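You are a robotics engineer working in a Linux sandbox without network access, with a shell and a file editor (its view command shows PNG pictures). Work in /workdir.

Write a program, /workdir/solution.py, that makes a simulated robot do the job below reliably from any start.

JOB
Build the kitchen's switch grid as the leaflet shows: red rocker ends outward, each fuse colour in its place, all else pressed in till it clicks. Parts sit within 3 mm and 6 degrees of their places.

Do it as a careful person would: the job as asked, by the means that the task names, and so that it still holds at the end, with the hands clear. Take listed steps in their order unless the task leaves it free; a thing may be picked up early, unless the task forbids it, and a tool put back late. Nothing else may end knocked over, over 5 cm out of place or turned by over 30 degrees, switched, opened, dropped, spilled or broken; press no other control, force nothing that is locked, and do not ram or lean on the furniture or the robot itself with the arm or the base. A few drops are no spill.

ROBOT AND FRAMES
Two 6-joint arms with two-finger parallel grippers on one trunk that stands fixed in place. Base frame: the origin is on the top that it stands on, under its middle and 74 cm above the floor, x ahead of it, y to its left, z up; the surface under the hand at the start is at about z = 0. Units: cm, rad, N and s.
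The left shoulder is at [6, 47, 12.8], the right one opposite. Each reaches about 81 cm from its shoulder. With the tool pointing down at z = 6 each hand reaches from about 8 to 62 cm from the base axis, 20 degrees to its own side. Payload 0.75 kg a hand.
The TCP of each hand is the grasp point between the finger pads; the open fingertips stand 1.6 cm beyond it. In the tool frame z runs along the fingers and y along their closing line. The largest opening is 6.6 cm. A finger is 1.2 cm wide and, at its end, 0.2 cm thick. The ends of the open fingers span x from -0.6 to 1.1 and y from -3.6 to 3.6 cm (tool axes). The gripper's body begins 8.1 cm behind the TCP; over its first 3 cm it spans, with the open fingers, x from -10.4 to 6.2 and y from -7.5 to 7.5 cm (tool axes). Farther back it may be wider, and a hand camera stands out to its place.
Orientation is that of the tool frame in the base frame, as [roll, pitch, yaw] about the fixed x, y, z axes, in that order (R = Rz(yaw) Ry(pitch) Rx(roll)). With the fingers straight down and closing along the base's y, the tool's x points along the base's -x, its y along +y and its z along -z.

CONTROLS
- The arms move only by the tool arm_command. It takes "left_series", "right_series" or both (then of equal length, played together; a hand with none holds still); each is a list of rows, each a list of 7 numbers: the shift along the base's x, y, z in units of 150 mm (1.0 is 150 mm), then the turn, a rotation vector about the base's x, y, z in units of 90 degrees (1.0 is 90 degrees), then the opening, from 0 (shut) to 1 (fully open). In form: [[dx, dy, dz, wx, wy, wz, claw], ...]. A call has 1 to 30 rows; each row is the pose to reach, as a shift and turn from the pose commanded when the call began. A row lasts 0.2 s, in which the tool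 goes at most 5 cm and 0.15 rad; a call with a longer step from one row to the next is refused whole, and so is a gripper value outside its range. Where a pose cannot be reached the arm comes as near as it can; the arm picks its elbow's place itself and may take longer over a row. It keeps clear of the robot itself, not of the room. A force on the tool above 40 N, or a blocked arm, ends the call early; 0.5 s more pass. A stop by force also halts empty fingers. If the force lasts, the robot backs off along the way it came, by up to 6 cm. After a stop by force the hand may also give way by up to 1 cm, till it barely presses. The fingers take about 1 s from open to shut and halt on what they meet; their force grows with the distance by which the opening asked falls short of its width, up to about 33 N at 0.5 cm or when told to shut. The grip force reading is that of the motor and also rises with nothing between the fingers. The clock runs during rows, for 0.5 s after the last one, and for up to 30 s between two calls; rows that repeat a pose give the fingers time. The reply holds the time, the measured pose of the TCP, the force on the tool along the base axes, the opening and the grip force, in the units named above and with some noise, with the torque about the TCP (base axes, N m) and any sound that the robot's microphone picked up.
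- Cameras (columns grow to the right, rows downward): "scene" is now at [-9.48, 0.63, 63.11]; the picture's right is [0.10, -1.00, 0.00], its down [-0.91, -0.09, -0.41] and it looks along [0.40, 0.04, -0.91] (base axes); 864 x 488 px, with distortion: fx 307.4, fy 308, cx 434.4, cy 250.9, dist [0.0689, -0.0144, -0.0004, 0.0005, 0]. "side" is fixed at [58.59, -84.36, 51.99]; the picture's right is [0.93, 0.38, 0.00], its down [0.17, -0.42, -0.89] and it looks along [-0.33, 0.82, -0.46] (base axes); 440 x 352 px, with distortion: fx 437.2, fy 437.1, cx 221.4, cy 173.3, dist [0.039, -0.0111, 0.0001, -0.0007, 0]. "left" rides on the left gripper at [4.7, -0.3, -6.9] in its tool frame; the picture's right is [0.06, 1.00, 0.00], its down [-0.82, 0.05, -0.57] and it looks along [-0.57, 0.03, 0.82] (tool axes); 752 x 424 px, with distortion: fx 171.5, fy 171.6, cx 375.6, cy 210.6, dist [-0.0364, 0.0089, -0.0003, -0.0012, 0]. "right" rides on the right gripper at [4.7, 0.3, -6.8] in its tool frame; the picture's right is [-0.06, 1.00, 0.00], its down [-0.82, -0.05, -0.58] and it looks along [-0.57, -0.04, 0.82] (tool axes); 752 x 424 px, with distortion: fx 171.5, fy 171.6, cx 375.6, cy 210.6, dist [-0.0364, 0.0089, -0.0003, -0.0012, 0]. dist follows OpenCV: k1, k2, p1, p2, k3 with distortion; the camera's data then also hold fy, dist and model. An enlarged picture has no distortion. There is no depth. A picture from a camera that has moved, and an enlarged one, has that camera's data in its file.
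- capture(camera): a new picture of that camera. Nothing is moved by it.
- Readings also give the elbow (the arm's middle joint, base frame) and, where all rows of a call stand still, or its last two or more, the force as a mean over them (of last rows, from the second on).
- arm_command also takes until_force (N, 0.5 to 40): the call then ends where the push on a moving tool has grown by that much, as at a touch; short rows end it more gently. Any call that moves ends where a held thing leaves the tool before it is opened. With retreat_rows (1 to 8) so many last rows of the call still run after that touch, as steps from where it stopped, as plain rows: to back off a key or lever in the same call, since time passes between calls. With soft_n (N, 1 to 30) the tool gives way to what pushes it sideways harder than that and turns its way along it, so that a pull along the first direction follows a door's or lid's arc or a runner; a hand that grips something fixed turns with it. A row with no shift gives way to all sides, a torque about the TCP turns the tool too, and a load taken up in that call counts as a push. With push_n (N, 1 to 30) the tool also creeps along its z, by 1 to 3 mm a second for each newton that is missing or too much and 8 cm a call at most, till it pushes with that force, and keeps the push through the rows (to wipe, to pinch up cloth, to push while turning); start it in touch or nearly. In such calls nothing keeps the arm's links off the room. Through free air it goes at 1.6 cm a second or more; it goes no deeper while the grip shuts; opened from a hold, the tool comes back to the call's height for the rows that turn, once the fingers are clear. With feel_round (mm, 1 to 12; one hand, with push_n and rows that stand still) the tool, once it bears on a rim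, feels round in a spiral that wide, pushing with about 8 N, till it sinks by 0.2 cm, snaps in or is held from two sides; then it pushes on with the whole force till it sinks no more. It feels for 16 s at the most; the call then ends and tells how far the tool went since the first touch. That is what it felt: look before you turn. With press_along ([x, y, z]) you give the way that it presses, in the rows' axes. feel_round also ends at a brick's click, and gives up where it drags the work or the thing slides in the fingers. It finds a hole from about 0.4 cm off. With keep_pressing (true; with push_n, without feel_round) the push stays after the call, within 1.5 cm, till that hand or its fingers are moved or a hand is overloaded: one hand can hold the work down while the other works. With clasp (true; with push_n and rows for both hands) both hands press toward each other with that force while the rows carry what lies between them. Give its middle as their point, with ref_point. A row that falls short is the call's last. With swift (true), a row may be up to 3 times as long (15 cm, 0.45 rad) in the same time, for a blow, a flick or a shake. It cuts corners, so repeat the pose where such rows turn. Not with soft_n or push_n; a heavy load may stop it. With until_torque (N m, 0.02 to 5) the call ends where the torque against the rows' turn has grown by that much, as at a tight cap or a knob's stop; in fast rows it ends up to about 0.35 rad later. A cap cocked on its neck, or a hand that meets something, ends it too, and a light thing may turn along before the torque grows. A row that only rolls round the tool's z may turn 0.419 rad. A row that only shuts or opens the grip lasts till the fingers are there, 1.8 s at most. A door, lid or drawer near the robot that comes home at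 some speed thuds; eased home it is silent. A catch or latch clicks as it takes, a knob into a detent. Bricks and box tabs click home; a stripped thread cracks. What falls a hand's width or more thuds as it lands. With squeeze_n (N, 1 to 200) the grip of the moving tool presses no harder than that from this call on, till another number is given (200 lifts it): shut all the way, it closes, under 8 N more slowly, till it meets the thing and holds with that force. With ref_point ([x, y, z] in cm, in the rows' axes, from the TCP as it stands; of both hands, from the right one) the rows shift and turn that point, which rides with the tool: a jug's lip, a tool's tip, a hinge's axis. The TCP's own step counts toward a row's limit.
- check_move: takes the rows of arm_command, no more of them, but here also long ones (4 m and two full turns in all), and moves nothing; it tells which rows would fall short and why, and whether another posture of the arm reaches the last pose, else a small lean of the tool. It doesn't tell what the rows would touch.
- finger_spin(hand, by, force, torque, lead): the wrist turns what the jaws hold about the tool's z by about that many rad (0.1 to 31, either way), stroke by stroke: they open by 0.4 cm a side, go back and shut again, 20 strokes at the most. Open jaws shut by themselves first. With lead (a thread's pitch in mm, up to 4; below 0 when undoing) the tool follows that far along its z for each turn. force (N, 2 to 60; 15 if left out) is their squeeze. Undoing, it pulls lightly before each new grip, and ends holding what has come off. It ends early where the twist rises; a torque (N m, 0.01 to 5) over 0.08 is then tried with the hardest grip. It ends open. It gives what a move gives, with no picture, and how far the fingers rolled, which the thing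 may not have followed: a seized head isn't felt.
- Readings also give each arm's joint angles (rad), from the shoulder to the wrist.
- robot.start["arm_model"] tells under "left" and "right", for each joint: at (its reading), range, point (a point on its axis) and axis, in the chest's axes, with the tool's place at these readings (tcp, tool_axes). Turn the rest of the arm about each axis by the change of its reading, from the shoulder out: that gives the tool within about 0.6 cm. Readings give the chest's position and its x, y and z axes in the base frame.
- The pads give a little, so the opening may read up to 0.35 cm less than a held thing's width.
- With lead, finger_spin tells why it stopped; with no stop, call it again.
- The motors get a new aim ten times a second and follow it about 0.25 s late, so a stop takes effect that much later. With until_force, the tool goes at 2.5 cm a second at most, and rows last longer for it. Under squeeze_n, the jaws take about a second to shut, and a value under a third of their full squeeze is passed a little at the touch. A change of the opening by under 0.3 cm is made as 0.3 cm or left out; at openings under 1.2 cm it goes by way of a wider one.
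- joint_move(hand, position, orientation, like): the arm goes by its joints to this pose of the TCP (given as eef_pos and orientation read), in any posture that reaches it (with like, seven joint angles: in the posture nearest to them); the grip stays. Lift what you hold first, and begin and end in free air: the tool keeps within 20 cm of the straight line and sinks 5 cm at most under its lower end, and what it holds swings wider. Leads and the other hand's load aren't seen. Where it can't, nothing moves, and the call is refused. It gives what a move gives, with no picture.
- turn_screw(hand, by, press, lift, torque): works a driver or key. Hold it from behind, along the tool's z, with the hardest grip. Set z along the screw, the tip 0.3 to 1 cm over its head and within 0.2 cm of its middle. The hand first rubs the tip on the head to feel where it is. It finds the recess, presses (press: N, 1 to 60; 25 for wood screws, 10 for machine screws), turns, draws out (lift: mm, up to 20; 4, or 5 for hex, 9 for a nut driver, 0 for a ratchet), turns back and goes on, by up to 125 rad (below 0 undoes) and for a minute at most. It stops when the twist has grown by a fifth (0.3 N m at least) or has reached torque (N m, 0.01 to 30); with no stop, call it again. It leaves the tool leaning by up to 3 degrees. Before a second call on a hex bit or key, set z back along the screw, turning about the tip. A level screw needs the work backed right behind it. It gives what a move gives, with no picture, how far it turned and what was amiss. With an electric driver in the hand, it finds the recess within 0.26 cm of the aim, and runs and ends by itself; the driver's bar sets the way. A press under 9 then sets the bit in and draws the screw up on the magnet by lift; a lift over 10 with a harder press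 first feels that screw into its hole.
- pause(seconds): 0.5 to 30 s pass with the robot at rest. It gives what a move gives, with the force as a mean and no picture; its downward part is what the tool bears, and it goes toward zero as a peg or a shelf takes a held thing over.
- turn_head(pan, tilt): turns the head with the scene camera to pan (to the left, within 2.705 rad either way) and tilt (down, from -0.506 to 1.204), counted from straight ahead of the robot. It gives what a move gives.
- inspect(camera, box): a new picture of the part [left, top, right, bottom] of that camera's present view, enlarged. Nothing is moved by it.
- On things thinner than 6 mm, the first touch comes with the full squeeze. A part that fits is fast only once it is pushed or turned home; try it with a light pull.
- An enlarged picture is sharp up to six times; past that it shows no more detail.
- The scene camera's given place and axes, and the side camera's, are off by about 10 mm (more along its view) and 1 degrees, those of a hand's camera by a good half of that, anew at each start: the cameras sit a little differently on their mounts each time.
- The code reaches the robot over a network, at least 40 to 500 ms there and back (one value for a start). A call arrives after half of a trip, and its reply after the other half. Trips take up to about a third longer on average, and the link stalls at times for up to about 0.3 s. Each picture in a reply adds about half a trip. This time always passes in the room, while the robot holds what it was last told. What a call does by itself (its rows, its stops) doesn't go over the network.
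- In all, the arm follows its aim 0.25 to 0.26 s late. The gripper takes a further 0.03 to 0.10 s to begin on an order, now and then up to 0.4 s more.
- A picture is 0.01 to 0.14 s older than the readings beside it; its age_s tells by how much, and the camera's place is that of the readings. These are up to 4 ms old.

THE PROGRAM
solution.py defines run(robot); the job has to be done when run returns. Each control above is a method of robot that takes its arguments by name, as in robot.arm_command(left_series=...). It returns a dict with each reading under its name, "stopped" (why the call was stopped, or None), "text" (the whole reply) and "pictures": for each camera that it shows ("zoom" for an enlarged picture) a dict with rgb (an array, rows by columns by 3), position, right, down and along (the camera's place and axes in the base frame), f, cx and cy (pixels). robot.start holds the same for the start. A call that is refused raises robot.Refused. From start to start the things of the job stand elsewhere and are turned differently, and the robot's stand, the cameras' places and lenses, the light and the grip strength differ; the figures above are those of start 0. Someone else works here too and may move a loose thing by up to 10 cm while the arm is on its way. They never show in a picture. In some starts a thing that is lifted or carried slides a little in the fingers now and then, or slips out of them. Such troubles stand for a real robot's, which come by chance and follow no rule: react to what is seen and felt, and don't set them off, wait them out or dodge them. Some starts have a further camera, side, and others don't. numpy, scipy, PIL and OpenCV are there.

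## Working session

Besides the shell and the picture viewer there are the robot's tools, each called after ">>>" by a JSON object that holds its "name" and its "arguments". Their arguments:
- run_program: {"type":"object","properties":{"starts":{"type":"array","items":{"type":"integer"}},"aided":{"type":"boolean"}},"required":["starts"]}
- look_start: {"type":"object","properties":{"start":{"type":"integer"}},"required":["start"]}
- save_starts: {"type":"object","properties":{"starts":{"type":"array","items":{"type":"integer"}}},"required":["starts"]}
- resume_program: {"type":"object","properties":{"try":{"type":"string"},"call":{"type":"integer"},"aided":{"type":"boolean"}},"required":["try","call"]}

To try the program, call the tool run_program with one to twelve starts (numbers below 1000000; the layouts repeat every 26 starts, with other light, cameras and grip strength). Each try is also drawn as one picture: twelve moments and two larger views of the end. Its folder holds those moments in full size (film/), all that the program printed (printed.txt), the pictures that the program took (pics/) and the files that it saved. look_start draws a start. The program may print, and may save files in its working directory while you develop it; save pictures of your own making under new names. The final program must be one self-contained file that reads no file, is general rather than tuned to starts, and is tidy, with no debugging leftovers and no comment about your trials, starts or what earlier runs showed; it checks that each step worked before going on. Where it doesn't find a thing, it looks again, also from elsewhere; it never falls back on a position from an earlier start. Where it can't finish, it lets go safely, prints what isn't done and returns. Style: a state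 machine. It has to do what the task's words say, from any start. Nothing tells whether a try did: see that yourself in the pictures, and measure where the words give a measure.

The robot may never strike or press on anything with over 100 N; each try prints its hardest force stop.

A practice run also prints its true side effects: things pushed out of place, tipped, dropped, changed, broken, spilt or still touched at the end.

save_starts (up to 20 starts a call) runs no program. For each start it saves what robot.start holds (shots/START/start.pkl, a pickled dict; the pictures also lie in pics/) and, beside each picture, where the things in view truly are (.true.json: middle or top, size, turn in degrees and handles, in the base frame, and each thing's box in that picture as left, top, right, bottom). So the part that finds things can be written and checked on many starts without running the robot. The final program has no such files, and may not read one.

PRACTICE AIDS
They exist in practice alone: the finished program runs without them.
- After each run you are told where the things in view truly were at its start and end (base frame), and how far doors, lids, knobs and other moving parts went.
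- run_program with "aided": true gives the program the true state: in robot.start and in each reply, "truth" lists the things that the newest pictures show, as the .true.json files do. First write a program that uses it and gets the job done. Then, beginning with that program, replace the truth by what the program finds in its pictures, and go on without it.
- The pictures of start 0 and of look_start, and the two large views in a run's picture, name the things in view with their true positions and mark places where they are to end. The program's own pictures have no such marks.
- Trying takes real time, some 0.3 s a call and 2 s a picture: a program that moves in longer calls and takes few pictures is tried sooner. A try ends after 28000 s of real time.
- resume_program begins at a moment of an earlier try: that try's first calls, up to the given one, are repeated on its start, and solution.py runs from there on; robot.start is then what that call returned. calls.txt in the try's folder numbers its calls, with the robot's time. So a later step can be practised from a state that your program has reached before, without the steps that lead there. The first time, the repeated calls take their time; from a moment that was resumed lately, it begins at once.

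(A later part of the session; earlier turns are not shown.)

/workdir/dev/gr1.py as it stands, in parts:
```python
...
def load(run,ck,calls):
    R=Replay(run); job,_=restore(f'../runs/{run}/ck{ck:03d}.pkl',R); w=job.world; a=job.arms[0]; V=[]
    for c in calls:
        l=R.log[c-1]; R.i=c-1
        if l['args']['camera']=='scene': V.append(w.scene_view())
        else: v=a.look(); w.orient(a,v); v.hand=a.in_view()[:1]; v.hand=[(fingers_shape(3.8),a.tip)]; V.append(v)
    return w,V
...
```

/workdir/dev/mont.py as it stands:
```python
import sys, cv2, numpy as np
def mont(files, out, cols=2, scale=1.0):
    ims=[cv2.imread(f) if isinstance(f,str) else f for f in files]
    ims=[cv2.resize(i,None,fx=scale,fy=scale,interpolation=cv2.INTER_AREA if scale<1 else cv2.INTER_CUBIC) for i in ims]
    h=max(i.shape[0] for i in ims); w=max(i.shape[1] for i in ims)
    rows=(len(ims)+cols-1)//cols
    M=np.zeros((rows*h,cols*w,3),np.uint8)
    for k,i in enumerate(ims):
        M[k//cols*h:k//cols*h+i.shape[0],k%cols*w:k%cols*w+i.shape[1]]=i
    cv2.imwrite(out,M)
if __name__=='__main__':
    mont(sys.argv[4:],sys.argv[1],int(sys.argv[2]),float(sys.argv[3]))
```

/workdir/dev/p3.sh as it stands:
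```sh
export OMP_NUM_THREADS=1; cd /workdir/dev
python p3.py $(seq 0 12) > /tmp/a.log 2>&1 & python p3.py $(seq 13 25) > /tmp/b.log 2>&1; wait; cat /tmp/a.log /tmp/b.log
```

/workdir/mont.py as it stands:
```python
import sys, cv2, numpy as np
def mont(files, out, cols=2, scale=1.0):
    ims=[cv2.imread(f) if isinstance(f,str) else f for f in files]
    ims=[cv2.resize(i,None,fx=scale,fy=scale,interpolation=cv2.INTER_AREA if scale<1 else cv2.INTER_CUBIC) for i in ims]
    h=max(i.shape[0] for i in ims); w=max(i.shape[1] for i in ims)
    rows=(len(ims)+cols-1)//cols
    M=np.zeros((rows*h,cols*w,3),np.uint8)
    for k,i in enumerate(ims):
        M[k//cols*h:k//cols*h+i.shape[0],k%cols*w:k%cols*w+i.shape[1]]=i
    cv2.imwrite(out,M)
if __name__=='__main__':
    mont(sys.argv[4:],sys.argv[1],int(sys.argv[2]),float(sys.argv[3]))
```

```bash
cd /workdir
for n in 0 9; do grep -v '^  [a-z ]\{10\} \[' runs/011_start$n/printed.txt | grep -v '^ *$' | grep -v orient | sed -n '8,95p' | cut -c1-150; done
```

```text
fingers right [ 0.09 -0.08 -0.9 ] [0.65, 0.65, 0.65]
fingers left [ 0.15 -0.05 -0.1 ] [0.47, 0.47, 0.47]
[31 45s] choose
[31 45s] approach
  PLAN left grommet [27.4 25.   2. ] tilt 0 w2.6 slant 7 -> 7 seat [26.3 -5.6  1.9] cost 0.2
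    examine grommet q1.43 sup0.70 tilt 0 False [-0.3  0.2 -0.2 -0.   0.  -0.3]
[33 49s] grasp
    width 2.45 of 2.60 [ 0.  -0.7 -1.3  0.   0.3  0. ]
[36 53s] line_up
    hold sup 0.36 n 86 [-0.4 -0.   0.2  0.2  0.  -0. ]
    housing sup 0.67 n 87 [ 0.  0.  0. -0. -0. -0.]
    over [-1.3 -1.7  6.3  0.1  0.3  0.3]
[39 56s] insert
    enter [ 0.4 -0.   2.1 -0.2 -0.1 -0.1] [ 1.  -0.5  8. ]
    push 3 [ 0.4 -0.5  2.1 -0.3 -0.  -0.1] [ 0.7  1.7 10.1] 2.45
    push 8 [ 0.5 -0.8  1.9 -0.3 -0.   0.2] [-0.4  1.1 16.8] 2.45
    push 13 [ 0.6 -0.7  1.7 -0.1 -0.2  0.1] [ 1.4 -0.7 21.4] 2.45
    push 18 [ 0.3 -0.4  0.7 -0.1 -0.   0.2] [-0.9  0.7 27.4] 2.45
    push 23 [ 0.3 -0.4  0.7 -0.2  0.1  0.1] [-1.4  3.8 34. ] 2.45
[48 65s] press
    push 3 [-1.5  2.4  1.   0.3  0.3  0. ] [-2.6  5.1 10. ] 0.0
    push 8 [-1.5  2.3  0.9  0.4  0.3  0. ] [-5.4 12.1 14.8] 0.0
    push 13 [-1.4  2.2  0.9  0.7  0.4 -0. ] [-5.3  9.9 19.2] 0.0
    push 18 [-1.5  2.1  0.8  0.7  0.4 -0. ] [-0.4 -0.8 28. ] 0.0
    push 23 [-1.5  2.   0.8  0.6  0.3 -0. ] [ 0.6 -3.1 36. ] 0.0
[60 77s] check_seat
[61 77s] choose
[61 77s] approach
  PLAN left frame [39.2 25.2  2.5] tilt 0 w2.1 slant 0 -> 0 seat [25.  -2.4  6.3] cost 0.4
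[63 81s] grasp
    width 2.04 of 2.10 [-0.6 -0.3 -2.5  0.2  0.5 -0.2]
[66 84s] line_up
    housing sup 0.50 n 134 [ 0.4  0.1  0.1 -0.   0.  -0.3]
    hold sup 0.56 n 278 [ 0.3  0.2  0.3  0.4  0.2 -0.1]
    over [-2.7 -0.   7.6  0.4  0.5 -0.4]
    hold sup 0.43 n 277 [ 0.  -0.4  0.  -0.3 -0.   0. ]
    over [-0.1  0.  -1.6  0.2 -0.3  0.3]
[74 93s] insert
    enter [ 0.6 -0.1  8.5 -0.1  0.  -0. ] [ 0.2 -2.6  1.6]
    push 3 [ 0.5  0.2  2.1 -0.2  0.  -0.1] [0.1 1.  4.3] 2.04
    push 8 [ 0.6  0.1  1.7 -0.2 -0.1 -0.2] [-2.3  5.3 10.5] 2.04
    push 13 [ 0.7 -0.1  1.6 -0.2 -0.1 -0.2] [-1.3  1.3 18. ] 2.04
    push 18 [ 0.2 -0.2  0.3 -0.1  0.  -0.2] [-3.4  6.  22.5] 2.04
    push 23 [ 0.2 -0.2  0.3 -0.1  0.  -0.1] [ 0.  -1.6 28.9] 2.04
    push 28 [ 0.2 -0.3  0.2 -0.1 -0.1 -0.3] [-1.3  0.2 34.7] 2.04
[84 103s] press
    push 3 [-0.5  0.8  0.5  0.   0.1  0. ] [ 1.4 -4.   9.8] 0.0
    push 8 [-0.6  0.8  0.5  0.   0.1  0. ] [-1.6  4.3  9.2] 0.0
    push 13 [-0.6  0.7  0.5  0.   0.1  0. ] [-0.6  1.7 17.7] 0.0
    push 18 [-0.7  0.7  0.4  0.2  0.1  0. ] [-3.9  8.3 21.7] 0.0
    push 23 [-0.7  0.7  0.5  0.3  0.2 -0.1] [-0.2  0.6 33.3] 0.0
[96 115s] check_seat
[97 115s] choose
[97 115s] approach
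  PLAN left switch [25.5 19.1  2.5] tilt 87 w3.4 slant 59 -> -28 seat [21.6 -2.3  6.3] cost 2.8
    examine switch q1.20 sup0.46 tilt 87 True [ 0.7 -0.5 -0.4  0.5  0.6  0.4]
[99 121s] grasp
    width 3.26 of 3.40 [ 1.1 -0.4 -0.2  0.2  0.   0. ]
[103 126s] line_up
    hold sup 0.49 n 133 [-1.8 -0.3  0.5  2.3 -4.6  2.3]
    housing sup 0.47 n 400 [ 0.   0.   0.1  0.   0.1 -0.1]
    over [-1.6  4.  11.8  5.6 -0.9 -0.4]
[109 134s] insert
    enter [ 1.4 -4.2 26.4 -1.1 -0.8 -0.2] [ 2.6 -4.7 13.4]
    wiggle [ 1.9 -4.5 25.3 -0.7 -0.8 -0. ] [  4.6 -10.8   8.2]
    wiggle [ 1.3 -3.5 25.2 -0.9 -0.7 -0.4] [  4.3 -11.3   9. ]
    wiggle [ 1.5 -3.6 24.8 -0.8 -0.9 -0.5] [  4.2 -11.7   8.1]
    wiggle [ 1.7 -4.  23.6 -0.6 -0.8 -0.4] [  3.2 -10.7   8.6]
TROUBLE the switch does not go in
[114 145s] recover
  follow housing [ 0.03  0.06 -0.   -0.    0.   -0.  ] 0.47
  follow plate [ 0.01  0.    0.   -0.   -0.    0.  ] 0.5
[125 152s] replan
[125 152s] set_down
    hold sup 0.31 n 137 [-1.1  0.4  0.8 -2.4 -0.8 -1. ]
    down [ 1.4  0.9  3.1  0.  -0.1  0.1] [ 2.4  0.4 11.8]
[132 170s] choose
[132 170s] approach
  PLAN left switch [25.1 20.1  3.2] tilt 0 w3.4 slant 0 -> 0 seat [22.7 -4.8  6.3] cost 0.5
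    examine holder q0.96 sup0.36 tilt 30 False [  12.5   -5.8    3.7  -35.7  -29.2 -166.9]
[135 176s] choose
[135 176s] approach
  PLAN left switch [44.9 12.1  1.9] tilt 86 w3.4 slant 53 -> -35 seat [21.6 -2.3  6.3] cost 4.0
    examine switch q1.42 sup0.71 tilt 81 True [ 0.3  0.1 -0.5  1.7  4.4  1.3]
TROUBLE the switch is not where it was
[138 182s] recover
  follow housing [ 0.   -0.01  0.    0.   -0.   -0.  ] 0.47
  follow plate [-0. -0. -0. -0.  0.  0.] 0.5
fingers right [ 0.76 -0.29 -0.75] [0.58, 0.57, 0.59]
fingers left [ 0.79 -0.77 -1.58] [0.64, 0.64, 0.64]
[31 44s] choose
[31 44s] approach
  PLAN left grommet [29.  26.6  2. ] tilt 0 w2.6 slant 0 -> 0 seat [30.8  6.8  1.9] cost 0.0
    examine grommet q1.39 sup0.60 tilt 0 False [-0.8 -0.3 -0.  -0.  -0.   0.3]
[33 48s] grasp
    width 2.42 of 2.60 [-0.9 -0.1 -2.2  0.4  0.3  0. ]
[36 52s] line_up
    hold sup 0.73 n 85 [ 0.2  0.1 -0.3 -0.  -0.5  0.1]
    housing sup 0.54 n 133 [-0.  0.  0.  0.  0. -0.]
    over [-0.7  5.6 -0.6 -0.5 -0.2 -0.3]
[41 57s] insert
    enter [ 2.8 -1.9  6.3 -0.3 -0.3 -0.1] [ 0.6 -0.2  8.1]
    wiggle [ 2.7 -1.9  6.4 -0.1 -0.4  0. ] [ 4.8 -4.7  5.7]
    wiggle [ 2.6 -1.7  6.3  0.1 -0.4  0.2] [ 2.9 -3.7  7.2]
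    wiggle [ 0.3 -1.4  1.5  0.5  0.1 -0.1] [ 2.8 -4.1  3.5]
    push 3 [ 0.3 -1.4  1.5  0.1 -0.2 -0.1] [ 2.5 -5.2  3.7] 2.42
    push 8 [ 0.2 -1.4  1.3 -0.1 -0.2 -0.1] [ 1.6 -4.   9.6] 2.42
    push 13 [ 0.1 -1.1  1.2  0.  -0.1 -0. ] [ 0.4 -2.1 14.1] 2.42
    push 18 [ 0.2 -0.8  1.   0.1 -0.  -0.1] [ 2.2 -2.1 21.3] 2.42
    push 23 [ 0.4 -0.9  0.   0.1 -0.1 -0.1] [-0.2 -2.  25.2] 2.42
    push 28 [ 0.4 -1.  -0.1  0.1 -0.1 -0.1] [ 2.3 -4.  31.9] 2.42
[54 74s] press
    push 3 [-2.2  1.3  0.2  0.2  0.4  0.1] [-0.4  1.1  9.5] 0.0
    push 8 [-2.1  1.2  0.2  0.4  0.3 -0. ] [-4.8  8.7 13.3] 0.0
    push 13 [-2.1  1.2  0.1  0.4  0.3 -0.1] [-2.4  3.4 17.8] 0.0
    push 18 [-2.   1.1  0.1  0.3  0.2 -0.2] [-0.8  0.8 24.3] 0.0
    push 23 [-2.   1.  -0.   0.3  0.2 -0. ] [-2.4  0.9 31.9] 0.0
    push 28 [-2.   0.9 -0.1  0.3  0.2 -0. ] [-2.4  2.8 38.4] 0.0
[67 87s] check_seat
[68 87s] choose
[68 87s] approach
  PLAN left frame [39.8 29.7  2.5] tilt 0 w2.1 slant 0 -> 0 seat [30.9  3.4  6.3] cost 0.2
[70 89s] grasp
    width 2.03 of 2.10 [-0.5 -1.2 -2.9 -0.1  0.4  0. ]
[75 95s] line_up
    housing sup 0.49 n 155 [ 0.2 -0.1 -0.  -0.   0.  -0.1]
    hold sup 0.51 n 259 [-0.1  0.4 -0.1  0.4  0.1  0.1]
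    over [ 5.3  3.2 12.8  0.   0.3  0.8]
    hold sup 0.46 n 258 [-0.   0.1 -0.   0.   0.  -0. ]
    over [ 0.5  0.9  0.1 -0.1 -0.1  0.1]
[82 100s] insert
    enter [-0.2 -0.4  5.4  0.   0.1  0.1] [ 1.1 -0.8  1.2]
    push 3 [-0.2 -0.3  1.2 -0.2  0.   0.1] [ 2.7 -4.1 11.3] 2.03
    push 8 [-0.1 -0.2  1.1 -0.3 -0.1  0.1] [-1.9  2.9 12.3] 2.03
    push 13 [ 0.1 -0.4  0.6  0.1 -0.1 -0.1] [-3.1  3.7 17.5] 2.03
    push 18 [-0.  -0.8 -0.2  0.  -0.  -0. ] [ 2.7 -5.5 23.4] 2.03
    push 23 [ 0.  -0.9 -0.3 -0.2 -0.2 -0. ] [ 1.5 -5.3 30.6] 2.03
    push 28 [-0.  -0.9 -0.4 -0.2 -0.2 -0. ] [-1.7  1.1 34.6] 2.03
[92 111s] press
    push 3 [-0.6  0.4  1.2  0.1 -0.1 -0. ] [ 0.3 -0.2  2. ] 0.0
    push 8 [-0.8  0.8  0.4  0.1  0.  -0.1] [-3.1  4.1  6.7] 0.0
    push 13 [-0.8  0.7  0.4  0.1  0.  -0.1] [-2.1  3.2 13. ] 0.0
    push 18 [-0.8  0.6  0.3  0.1  0.  -0.1] [-2.2  2.  18.7] 0.0
    push 23 [-0.8  0.6  0.2  0.1 -0.1 -0.1] [ 1.4 -3.4 29.5] 0.0
    push 28 [-0.8  0.6  0.2  0.  -0.1 -0.1] [-0.2  0.6 32.2] 0.0
[104 123s] check_seat
[105 123s] choose
[105 123s] approach
  PLAN left switch [37.1 43.7  2.4] tilt 12 w3.4 slant -12 -> 0 seat [34.1  2.1  6.3] cost 0.3
    examine switch q1.45 sup0.73 tilt 3 True [ 1.5  1.  -4.  13.3 -7.3 -0.9]
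[108 129s] choose
[108 129s] approach
  PLAN left switch [37.3 43.9  2. ] tilt 3 w3.4 slant 3 -> 0 seat [34.1  2.1  6.3] cost 0.1
    examine switch q1.21 sup0.47 tilt 1 True [-0.   0.1 -0.7 -2.9 -0.1 -0.3]
[110 132s] grasp
    width 3.90 of 3.40 [ 0.1 -0.7 -0.4 -0.1  0.4 -0.1]
[114 137s] approach
  PLAN left switch [37.3 43.9  1.9] tilt 1 w3.4 slant 1 -> 0 seat [34.1  2.1  6.3] cost 0.1
    examine switch q1.25 sup0.51 tilt 0 True [ 3.2  0.4 -0.1 -0.3 -0.2  0.4]
[116 139s] grasp
    width 4.49 of 3.40 [-0.8  0.3 -2.4  0.   0.5 -0.1]
[120 144s] approach
  PLAN left switch [37.6 43.9  1.9] tilt 0 w3.4 slant 0 -> 0 seat [34.1  2.1  6.3] cost 0.1
    examine switch q1.24 sup0.51 tilt 0 True [-0.6 -0.2  0.1  0.   0.  -0.3]
[122 146s] grasp
    width 3.28 of 3.40 [ 0.1  0.4 -0.3 -0.1  0.1 -0. ]
[127 151s] line_up
    hold sup 0.47 n 243 [-1.5  0.   0.6  0.2  1.6 -0. ]
    housing sup 0.42 n 394 [ 0.  -0.1  0.1  0.   0.  -0. ]
    over [-0.7 -3.  18.6  0.8 -0.3 -0. ]
    hold sup 0.45 n 244 [ 0.2  0.1  0.5 -0.3 -0.3  0. ]
    housing sup 0.46 n 340 [ 0.  -0.1  0.   0.1  0.1  0.1]
    over [ 1.3  1.6 -1.9 -0.3 -0.2 -0. ]
[137 162s] insert
    enter [-0.2 -0.1 19.2 -0.2  0.  -0.1] [ 0.1 -1.7  1.5]
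    push 3 [-0.4 -0.   6.3 -0.3 -0.2  0. ] [ 1.6 -2.2 11.5] 3.28
```

```bash
cd /workdir && ls runs/011_start9/ runs/011_start9/film | head -70 | tr '\n' ' '; cd dev; cat > t3.py <<'E'
from lib import *
d=pickle.load(open('/workdir/runs/011_start0/log.pkl','rb'))
ims=[cv2.imdecode(l['reply']['pictures']['zoom']['rgb'],1)[:,:,::-1] for l in d['log'] if l['name']=='inspect' and l['args']['camera']=='scene']
print(len(ims)); cv2.imwrite('/workdir/v/a.png',np.vstack([cv2.resize(ims[k],(864,486)) for k in (10,18)]))
E
python t3.py
```

```text
runs/011_start9/: calls.txt ck031.pkl ck036.pkl ck068.pkl ck075.pkl ck105.pkl ck108.pkl ck127.pkl ck161.pkl ck174.pkl ck195.pkl ck224.pkl ck230.pkl ck261.pkl ck263.pkl ck273.pkl d033_examine.jpg d038_hold.jpg d059_press.jpg d068_seated.jpg d079_hold.jpg d082_hold.jpg d096_press.jpg d105_seated.jpg d108_examine.jpg d110_examine.jpg d116_examine.jpg d122_examine.jpg d130_hold.jpg d134_hold.jpg d152_press.jpg d161_seated.jpg d163_examine.jpg d170_hold.jpg d177_examine.jpg d183_examine.jpg d190_examine.jpg d197_hold.jpg d215_press.jpg d224_seated.jpg d227_examine.jpg d232_hold.jpg d252_press.jpg d261_seated.jpg d263_examine.jpg d275_examine.jpg film film.png log.pkl pics printed.txt solution.py  runs/011_start9/film: 00_0s.png 01_24s.png 02_41s.png 03_65s.png 04_81s.png 05_104s.png 06_123s.png 07_157s.png 08_185s.png 09_232s.png 10_275s.png 11_332s.png 27
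```

View /workdir/v/a.png

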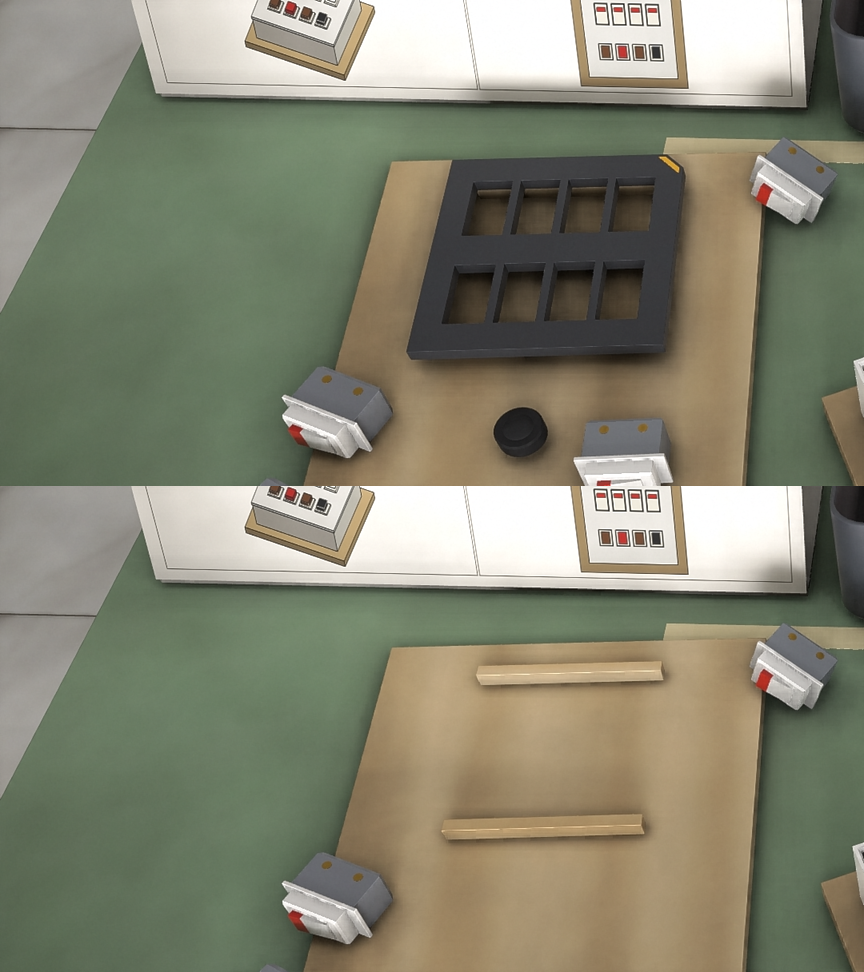

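```bash
cd /workdir; ls; wc -l src/*.py
```

```text
dev
mont.py
pics
runs
shots
solution.py
src
start0
v
  189 src/a_geometry.py
  139 src/b_things.py
  196 src/c_vision.py
  238 src/d_search.py
   67 src/e_chain.py
  234 src/f_arm.py
  284 src/g_world.py
  240 src/h_plan.py
  260 src/i_job.py
 1847 total
```

```bash
cd /workdir; cat src/a_geometry.py src/b_things.py
```

```text
import functools
import itertools

import cv2
import numpy as np
from scipy.spatial.transform import Rotation

# ---------------------------------------------------------------- poses (4 x 4, cm)

EX, EY, EZ = np.eye(3)


def unit(v):
    return v / np.maximum(np.linalg.norm(v, axis=-1, keepdims=True), 1e-12)


def rot(vector):
    return cv2.Rodrigues(np.asarray(vector, float))[0]


def rotvec(R):
    return Rotation.from_matrix(R).as_rotvec()


def pose(position=(0, 0, 0), R=None):
    T = np.eye(4)
    T[:3, 3] = position
    if R is not None:
        T[:3, :3] = R
    return T


def turn(axis, angle):
    return pose(R=rot(axis * angle))


def inv(T):
    return pose(-T[:3, :3].T @ T[:3, 3], T[:3, :3].T)


def apply(T, points):
    return np.asarray(points) @ T[:3, :3].T + T[:3, 3]


def shifted(T, shift):
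    return pose(T[:3, 3] + shift, T[:3, :3])


def nudged(T, step):
    """T shifted by step[:3] and turned about its own origin by step[3:]."""
    return pose(T[:3, 3] + step[:3], rot(step[3:]) @ T[:3, :3])


def offset(A, B):
    """The step that nudges B to A."""
    return np.r_[A[:3, 3] - B[:3, 3], rotvec(A[:3, :3] @ B[:3, :3].T)]


def gap(A, B):
    """Distance and angle between two poses."""
    step = offset(A, B)
    return np.linalg.norm(step[:3]), np.linalg.norm(step[3:])


def heading(T):
    return np.arctan2(T[1, 0] - T[0, 1], T[0, 0] + T[1, 1])


def lean(T):
    return np.arccos(np.clip(T[2, 2], -1, 1))


def level(x, y, z, yaw=0.0):
    return pose((x, y, z), rot(EZ * yaw))


def raised(T, height):
    """One pose or many, shifted up."""
    return T + np.outer((0, 0, height, 0), (0, 0, 0, 1))


def backed(T, distance):
    """One pose or many, shifted back along the own z."""
    return T @ pose((0, 0, -distance))


# ---------------------------------------------------------------- shapes

class Solid:
    """A convex body between two counter-clockwise rings of corners."""

    def __init__(self, low, high, colour):
        n = len(low)
        self.colour = colour
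        self.corners = np.vstack([low, high]).astype(float)
        self.faces = [[i, (i + 1) % n, n + (i + 1) % n, n + i] for i in range(n)]
        self.faces += [list(range(n))[::-1], list(range(n, 2 * n))]
        rings = [self.corners[face] for face in self.faces]
        self.normals = unit(np.array([np.cross(r, np.roll(r, -1, 0)).sum(0) for r in rings]))
        self.offsets = (self.corners @ self.normals.T).max(0)
        self.edges = []
        for i in range(n):
            j = (i + 1) % n
            self.edges += [(i, j, i, n), (n + i, n + j, i, n + 1), (j, n + j, i, j)]

    def moved(self, T):
        low, high = np.split(apply(T, self.corners), 2)
        return Solid(low, high, self.colour)


def prism(outline, z0, z1, colour, top=None):
    low, high = np.array(outline, float), np.array(outline if top is None else top, float)
    return Solid(np.c_[low, np.full(len(low), z0)], np.c_[high, np.full(len(high), z1)], colour)


def rectangle(x0, x1, y0, y1):
    return [(x0, y0), (x1, y0), (x1, y1), (x0, y1)]


def centred(width, length, x=0.0, y=0.0):
    return rectangle(x - width / 2, x + width / 2, y - length / 2, y + length / 2)


def circle(diameter, x=0.0, y=0.0, n=24):
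    angles = np.arange(n) * 2 * np.pi / n
    return np.c_[x + diameter / 2 * np.cos(angles), y + diameter / 2 * np.sin(angles)]


def pierced(width, y0, y1, holes, z0, z1, colour):
    """Bars that make up a slab with rows of equal windows: holes is [(xs, y, width, length)]."""
    outlines, start = [], y0
    for xs, y, wide, long in holes:
        outlines.append(rectangle(-width / 2, width / 2, start, y - long / 2))
        sides = [-width / 2] + [x + s * wide / 2 for x in xs for s in (-1, 1)] + [width / 2]
        outlines += [rectangle(a, b, y - long / 2, y + long / 2) for a, b in zip(sides[::2], sides[1::2])]
        start = y + long / 2
    outlines.append(rectangle(-width / 2, width / 2, start, y1))
    return [prism(outline, z0, z1, colour) for outline in outlines]


class Shape:
    """A union of convex solids, with sample points along its edges."""

    def __init__(self, solids, spacing=0.25):
        self.solids, self.spacing = solids, spacing
        self.corners = np.vstack([s.corners for s in solids])
        self.normals = np.vstack([s.normals for s in solids]).astype(np.float32)
        self.offsets = np.concatenate([s.offsets for s in solids]).astype(np.float32)
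        self.first_face = np.cumsum([0] + [len(s.faces) for s in solids])[:-1]
        self.colours = np.array([s.colour for s in solids])
        self.solid_of = np.repeat(np.arange(len(solids)), [len(s.faces) for s in solids])
        self.low, self.high = self.corners.min(0), self.corners.max(0)
        self.middle = (self.low + self.high) / 2
        self.radius = np.linalg.norm(self.corners - self.middle, axis=1).max()

    def depths(self, points):
        """For each solid and point: about the distance between them, negative inside."""
        return np.maximum.reduceat(self.normals @ points.T.astype(np.float32) - self.offsets[:, None], self.first_face)

    def cast(self, eye, rays):
        """Where rays from the eye meet the shape: the length (inf for a miss) and the face."""
        room = (self.offsets - self.normals @ eye.astype(np.float32))[:, None]
        rate = self.normals @ rays.T.astype(np.float32) + np.float32(1e-12)
        cross = room / rate
        enter = np.where(rate < 0, cross, -np.inf)
        first = np.maximum.reduceat(enter, self.first_face)
        last = np.minimum.reduceat(np.where(rate < 0, np.inf, cross), self.first_face)
        first[(first > last) | (first < 0)] = np.inf
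        return first.min(0), np.where(self.solid_of[:, None] == first.argmin(0), enter, -np.inf).argmax(0)

    def edges(self):
        """Points, directions and both face normals; seams within one colour are left out."""
        rows = []
        for solid in self.solids:
            for a, b, f, g in solid.edges:
                line = solid.corners[b] - solid.corners[a]
                count = int(np.linalg.norm(line) / self.spacing + 0.7)
                points = solid.corners[a] + np.outer((np.arange(count) + 0.5) / max(count, 1), line)
                rest = np.r_[unit(line), solid.normals[f], solid.normals[g], solid.colour]
                rows.append(np.c_[points, np.tile(rest, (count, 1))])
        table = np.vstack(rows)
        points, along, n1, n2 = (table[:, k:k + 3] for k in (0, 3, 6, 9))
        same = self.colours[:, None] == table[:, 12]
        keep = ~(self.depths(points + 0.01 * unit(n1 + n2)) < 0).any(0)
        for a, b in ((n1, n2), (n2, n1)):
            beyond = 0.02 * unit(a - b * (a * b).sum(1, keepdims=True)) - 0.004 * b
            keep &= ~((self.depths(points + beyond) < 0) & same).any(0)
        return [column[keep] for column in (points, along, n1, n2)]


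# ---------------------------------------------------------------- the things of the job (cm)

MAT, WOOD, WHITE, GREY, SILVER, SLATE, BLACK, RED, BROWN, GOLD, HOLE, METAL, FINGER, UNKNOWN = range(14)

COLUMNS = (-4.2, -1.4, 1.4, 4.2)     # x of the four ways in the housing's frame; the key corner is at +x, +y
ROW = 3.1                            # y of the switch row; the fuse row lies opposite
HOLES = (-3.4, 3.4)
FLOOR, FRAME_TOP, RIM = 1.9, 6.3, 6.7
BEZEL_TOP = 1.18                     # over the underside of a module's flange
BOARD_TOP = 1.2


def housing_shape():
    inside = 14.1
    solids = [prism(centred(18, 18), 0, 1.6, WOOD), prism(centred(inside, inside), 1.6, FLOOR, WHITE)]
    solids += pierced(14.6, -7.3, 7.3, [([0], 0, inside, inside)], 1.6, RIM, WHITE)
    solids += [prism(centred(1.4, 1.4, x, y), FLOOR, 5.5, WHITE) for x in (-6.35, 6.35) for y in (-6.35, 6.35)]
    solids += [prism(circle(1.96, x), FLOOR - 0.01, FLOOR + 0.005, HOLE) for x in HOLES]
    solids.append(prism([(7.05, 5.95), (7.05, 7.05), (5.95, 7.05)], 5.5, 6.3, GOLD))
    return Shape(solids, 0.4)


def frame_shape():
    solids = pierced(13.9, -6.95, 6.95, [(COLUMNS, y, 2.3, 4.1) for y in (-ROW, ROW)], -0.8, 0, SLATE)
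    solids[-1] = prism([(-6.95, 5.15), (6.95, 5.15), (6.95, 5.9), (5.9, 6.95), (-6.95, 6.95)], -0.8, 0, SLATE)
    stripe = prism([(6.6, 5.5), (6.75, 5.7), (5.7, 6.75), (5.5, 6.6)], 0, 0.01, GOLD)
    return Shape(solids + [stripe], 0.4)


def plate_shape():
    windows = [(COLUMNS, -ROW, 2.24, 2.7), (COLUMNS, ROW, 2.24, 3.52)]
    return Shape(pierced(14.8, -7.4, 7.4, windows, -0.55, 0, SILVER), 0.4)


def module_solids():
    solids = [prism(centred(1.9, 3.7), -2.4, -2.17, GREY, centred(2.2, 4.0)), prism(centred(2.2, 4.0), -2.17, 0, GREY),
              prism(centred(2.5, 4.6), 0, 0.25, WHITE)]
    for side, y in itertools.product((-1, 1), (-1.01, 1.01)):
        place = pose((1.1 * side, y, -1.725), rot(EY * side * np.pi / 2))
        solids.append(prism(circle(0.52, n=8), 0, 0.01, GOLD).moved(place))
    return solids


def switch_shape():
    rocker = pose((0, 0, 1.407), rot(EX * 0.126))
    ends = [prism(rectangle(-0.75, 0.75, a, b), -0.4, 0, colour).moved(rocker)
            for a, b, colour in ((-1.135, 0.416, WHITE), (0.416, 1.135, RED))]
    return Shape(module_solids() + [prism(centred(2.1, 3.4), 0.25, BEZEL_TOP, WHITE)] + ends, 0.2)


def holder_shape():
    bezel = pierced(2.1, -1.275, 1.275, [([0], 0, 1.15, 1.7)], 0.25, BEZEL_TOP, WHITE)
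    return Shape(module_solids() + bezel + [prism(centred(1.15, 1.7), 0.25, 0.5, HOLE)], 0.2)


def carrier_shape(colour):
    sideways = pose(R=np.array([EY, EZ, EX]).T)
    stem = [bar.moved(sideways) for bar in pierced(1.6, -2.45, 0, [([0], -1.2, 0.8, 2.15)], -0.525, 0.525, colour)]
    return Shape(stem + [prism(centred(0.65, 1.2), -2.7, -2.45, colour, centred(1.05, 1.6)),
                         prism(centred(1.4, 2.0), 0, 0.9, colour), prism(circle(0.5, n=6), -2.2, -0.2, METAL)], 0.15)


def grommet_shape():
    return Shape([prism(circle(1.5), -0.6, -0.35, BLACK, circle(1.9)), prism(circle(1.9), -0.35, 0, BLACK),
                  prism(circle(2.6), 0, 0.8, BLACK), prism(circle(2.6), 0.8, 0.9, BLACK, circle(2.4))], 0.3)


def switch_board_shape():
    return Shape([prism(centred(23, 28), 0, BOARD_TOP, WOOD)], 0.5)


def fuse_board_shape():
    rack = pierced(20, -12.6, -9.8, [((-8.1, -2.7, 2.7, 8.1), -11.2, 1.16, 1.75)], BOARD_TOP, 2.4, WOOD)
    return Shape([prism(centred(23, 28), 0, BOARD_TOP, WOOD)] + rack, 0.5)


@functools.lru_cache(maxsize=64)
def fingers_shape(opening):
    """Two wedges in the tip frame: the tool's frame, moved to the middle between the finger ends."""
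    solids = []
    for side in (-1, 1):
        root, tip = (rectangle(x0, x1, *sorted(side * (opening / 2 + y) for y in ys))
                     for x0, x1, *ys in ((-2.58, 1.57, 0.6, 2.81), (-0.5, 0.5, -0.01, 0.16)))
        solids.append(prism(root, -5.6, 0, FINGER, tip))
    return Shape(solids, 0.1)


FUSES = {'red fuse': RED, 'brown fuse': BROWN, 'black fuse': BLACK}
SHAPES = {'housing': housing_shape(), 'frame': frame_shape(), 'plate': plate_shape(), 'grommet': grommet_shape(),
          'switch board': switch_board_shape(), 'fuse board': fuse_board_shape(), 'switch': switch_shape(),
          'holder': holder_shape(), **{kind: carrier_shape(colour) for kind, colour in FUSES.items()}}
ARM_BASE = Shape([prism(circle(21), 0, 3, FINGER), prism(circle(14), 3, 20, FINGER)])
MAST = Shape([prism(circle(9, 3), 0, 9, FINGER), prism(circle(7, 1), 9, 40, FINGER)])
HALF_TURN = turn(EZ, np.pi)


class Thing:
    """Something on the table: its kind and its pose."""

    def __init__(self, kind, T):
        self.kind, self.T = kind, T

    @property
    def shape(self):
        return SHAPES[self.kind]

    @property
    def middle(self):
        return apply(self.T, self.shape.middle)

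    def __iter__(self):
        return iter((self.shape, self.T))


class Seat:
    """Where a part belongs in the housing's frame, and how far it travels there once it has entered."""

    def __init__(self, kind, position, depth, ways=1):
        self.kind, self.depth = kind, depth
        self.poses = np.array([level(*position, 2 * np.pi * k / ways) for k in range(ways)])
        self.filled = False

    def nearest(self, housing, T):
        """Of the poses that the part may have in this seat, the one that is turned most like T."""
        candidates = housing @ self.poses
        return candidates[(candidates[:, :3, :3] * T[:3, :3]).sum((1, 2)).argmax()]


def leaflet():
    """The steps of the job, each a list of seats."""
    fuses = ('brown fuse', 'red fuse', 'brown fuse', 'black fuse')
    return [[Seat('grommet', (x, 0, FLOOR), 0.6, 24) for x in HOLES],
            [Seat('frame', (0, 0, FRAME_TOP), 1.2)],
            [Seat('switch', (x, ROW, FRAME_TOP), 2.4) for x in COLUMNS],
            [Seat('holder', (x, -ROW, FRAME_TOP), 2.4, 2) for x in COLUMNS],
            [Seat(kind, (x, -ROW, FRAME_TOP + BEZEL_TOP), 2.7, 2) for kind, x in zip(fuses, COLUMNS)],
            [Seat('plate', (0, 0, RIM + 0.55), 0.78)]]
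```

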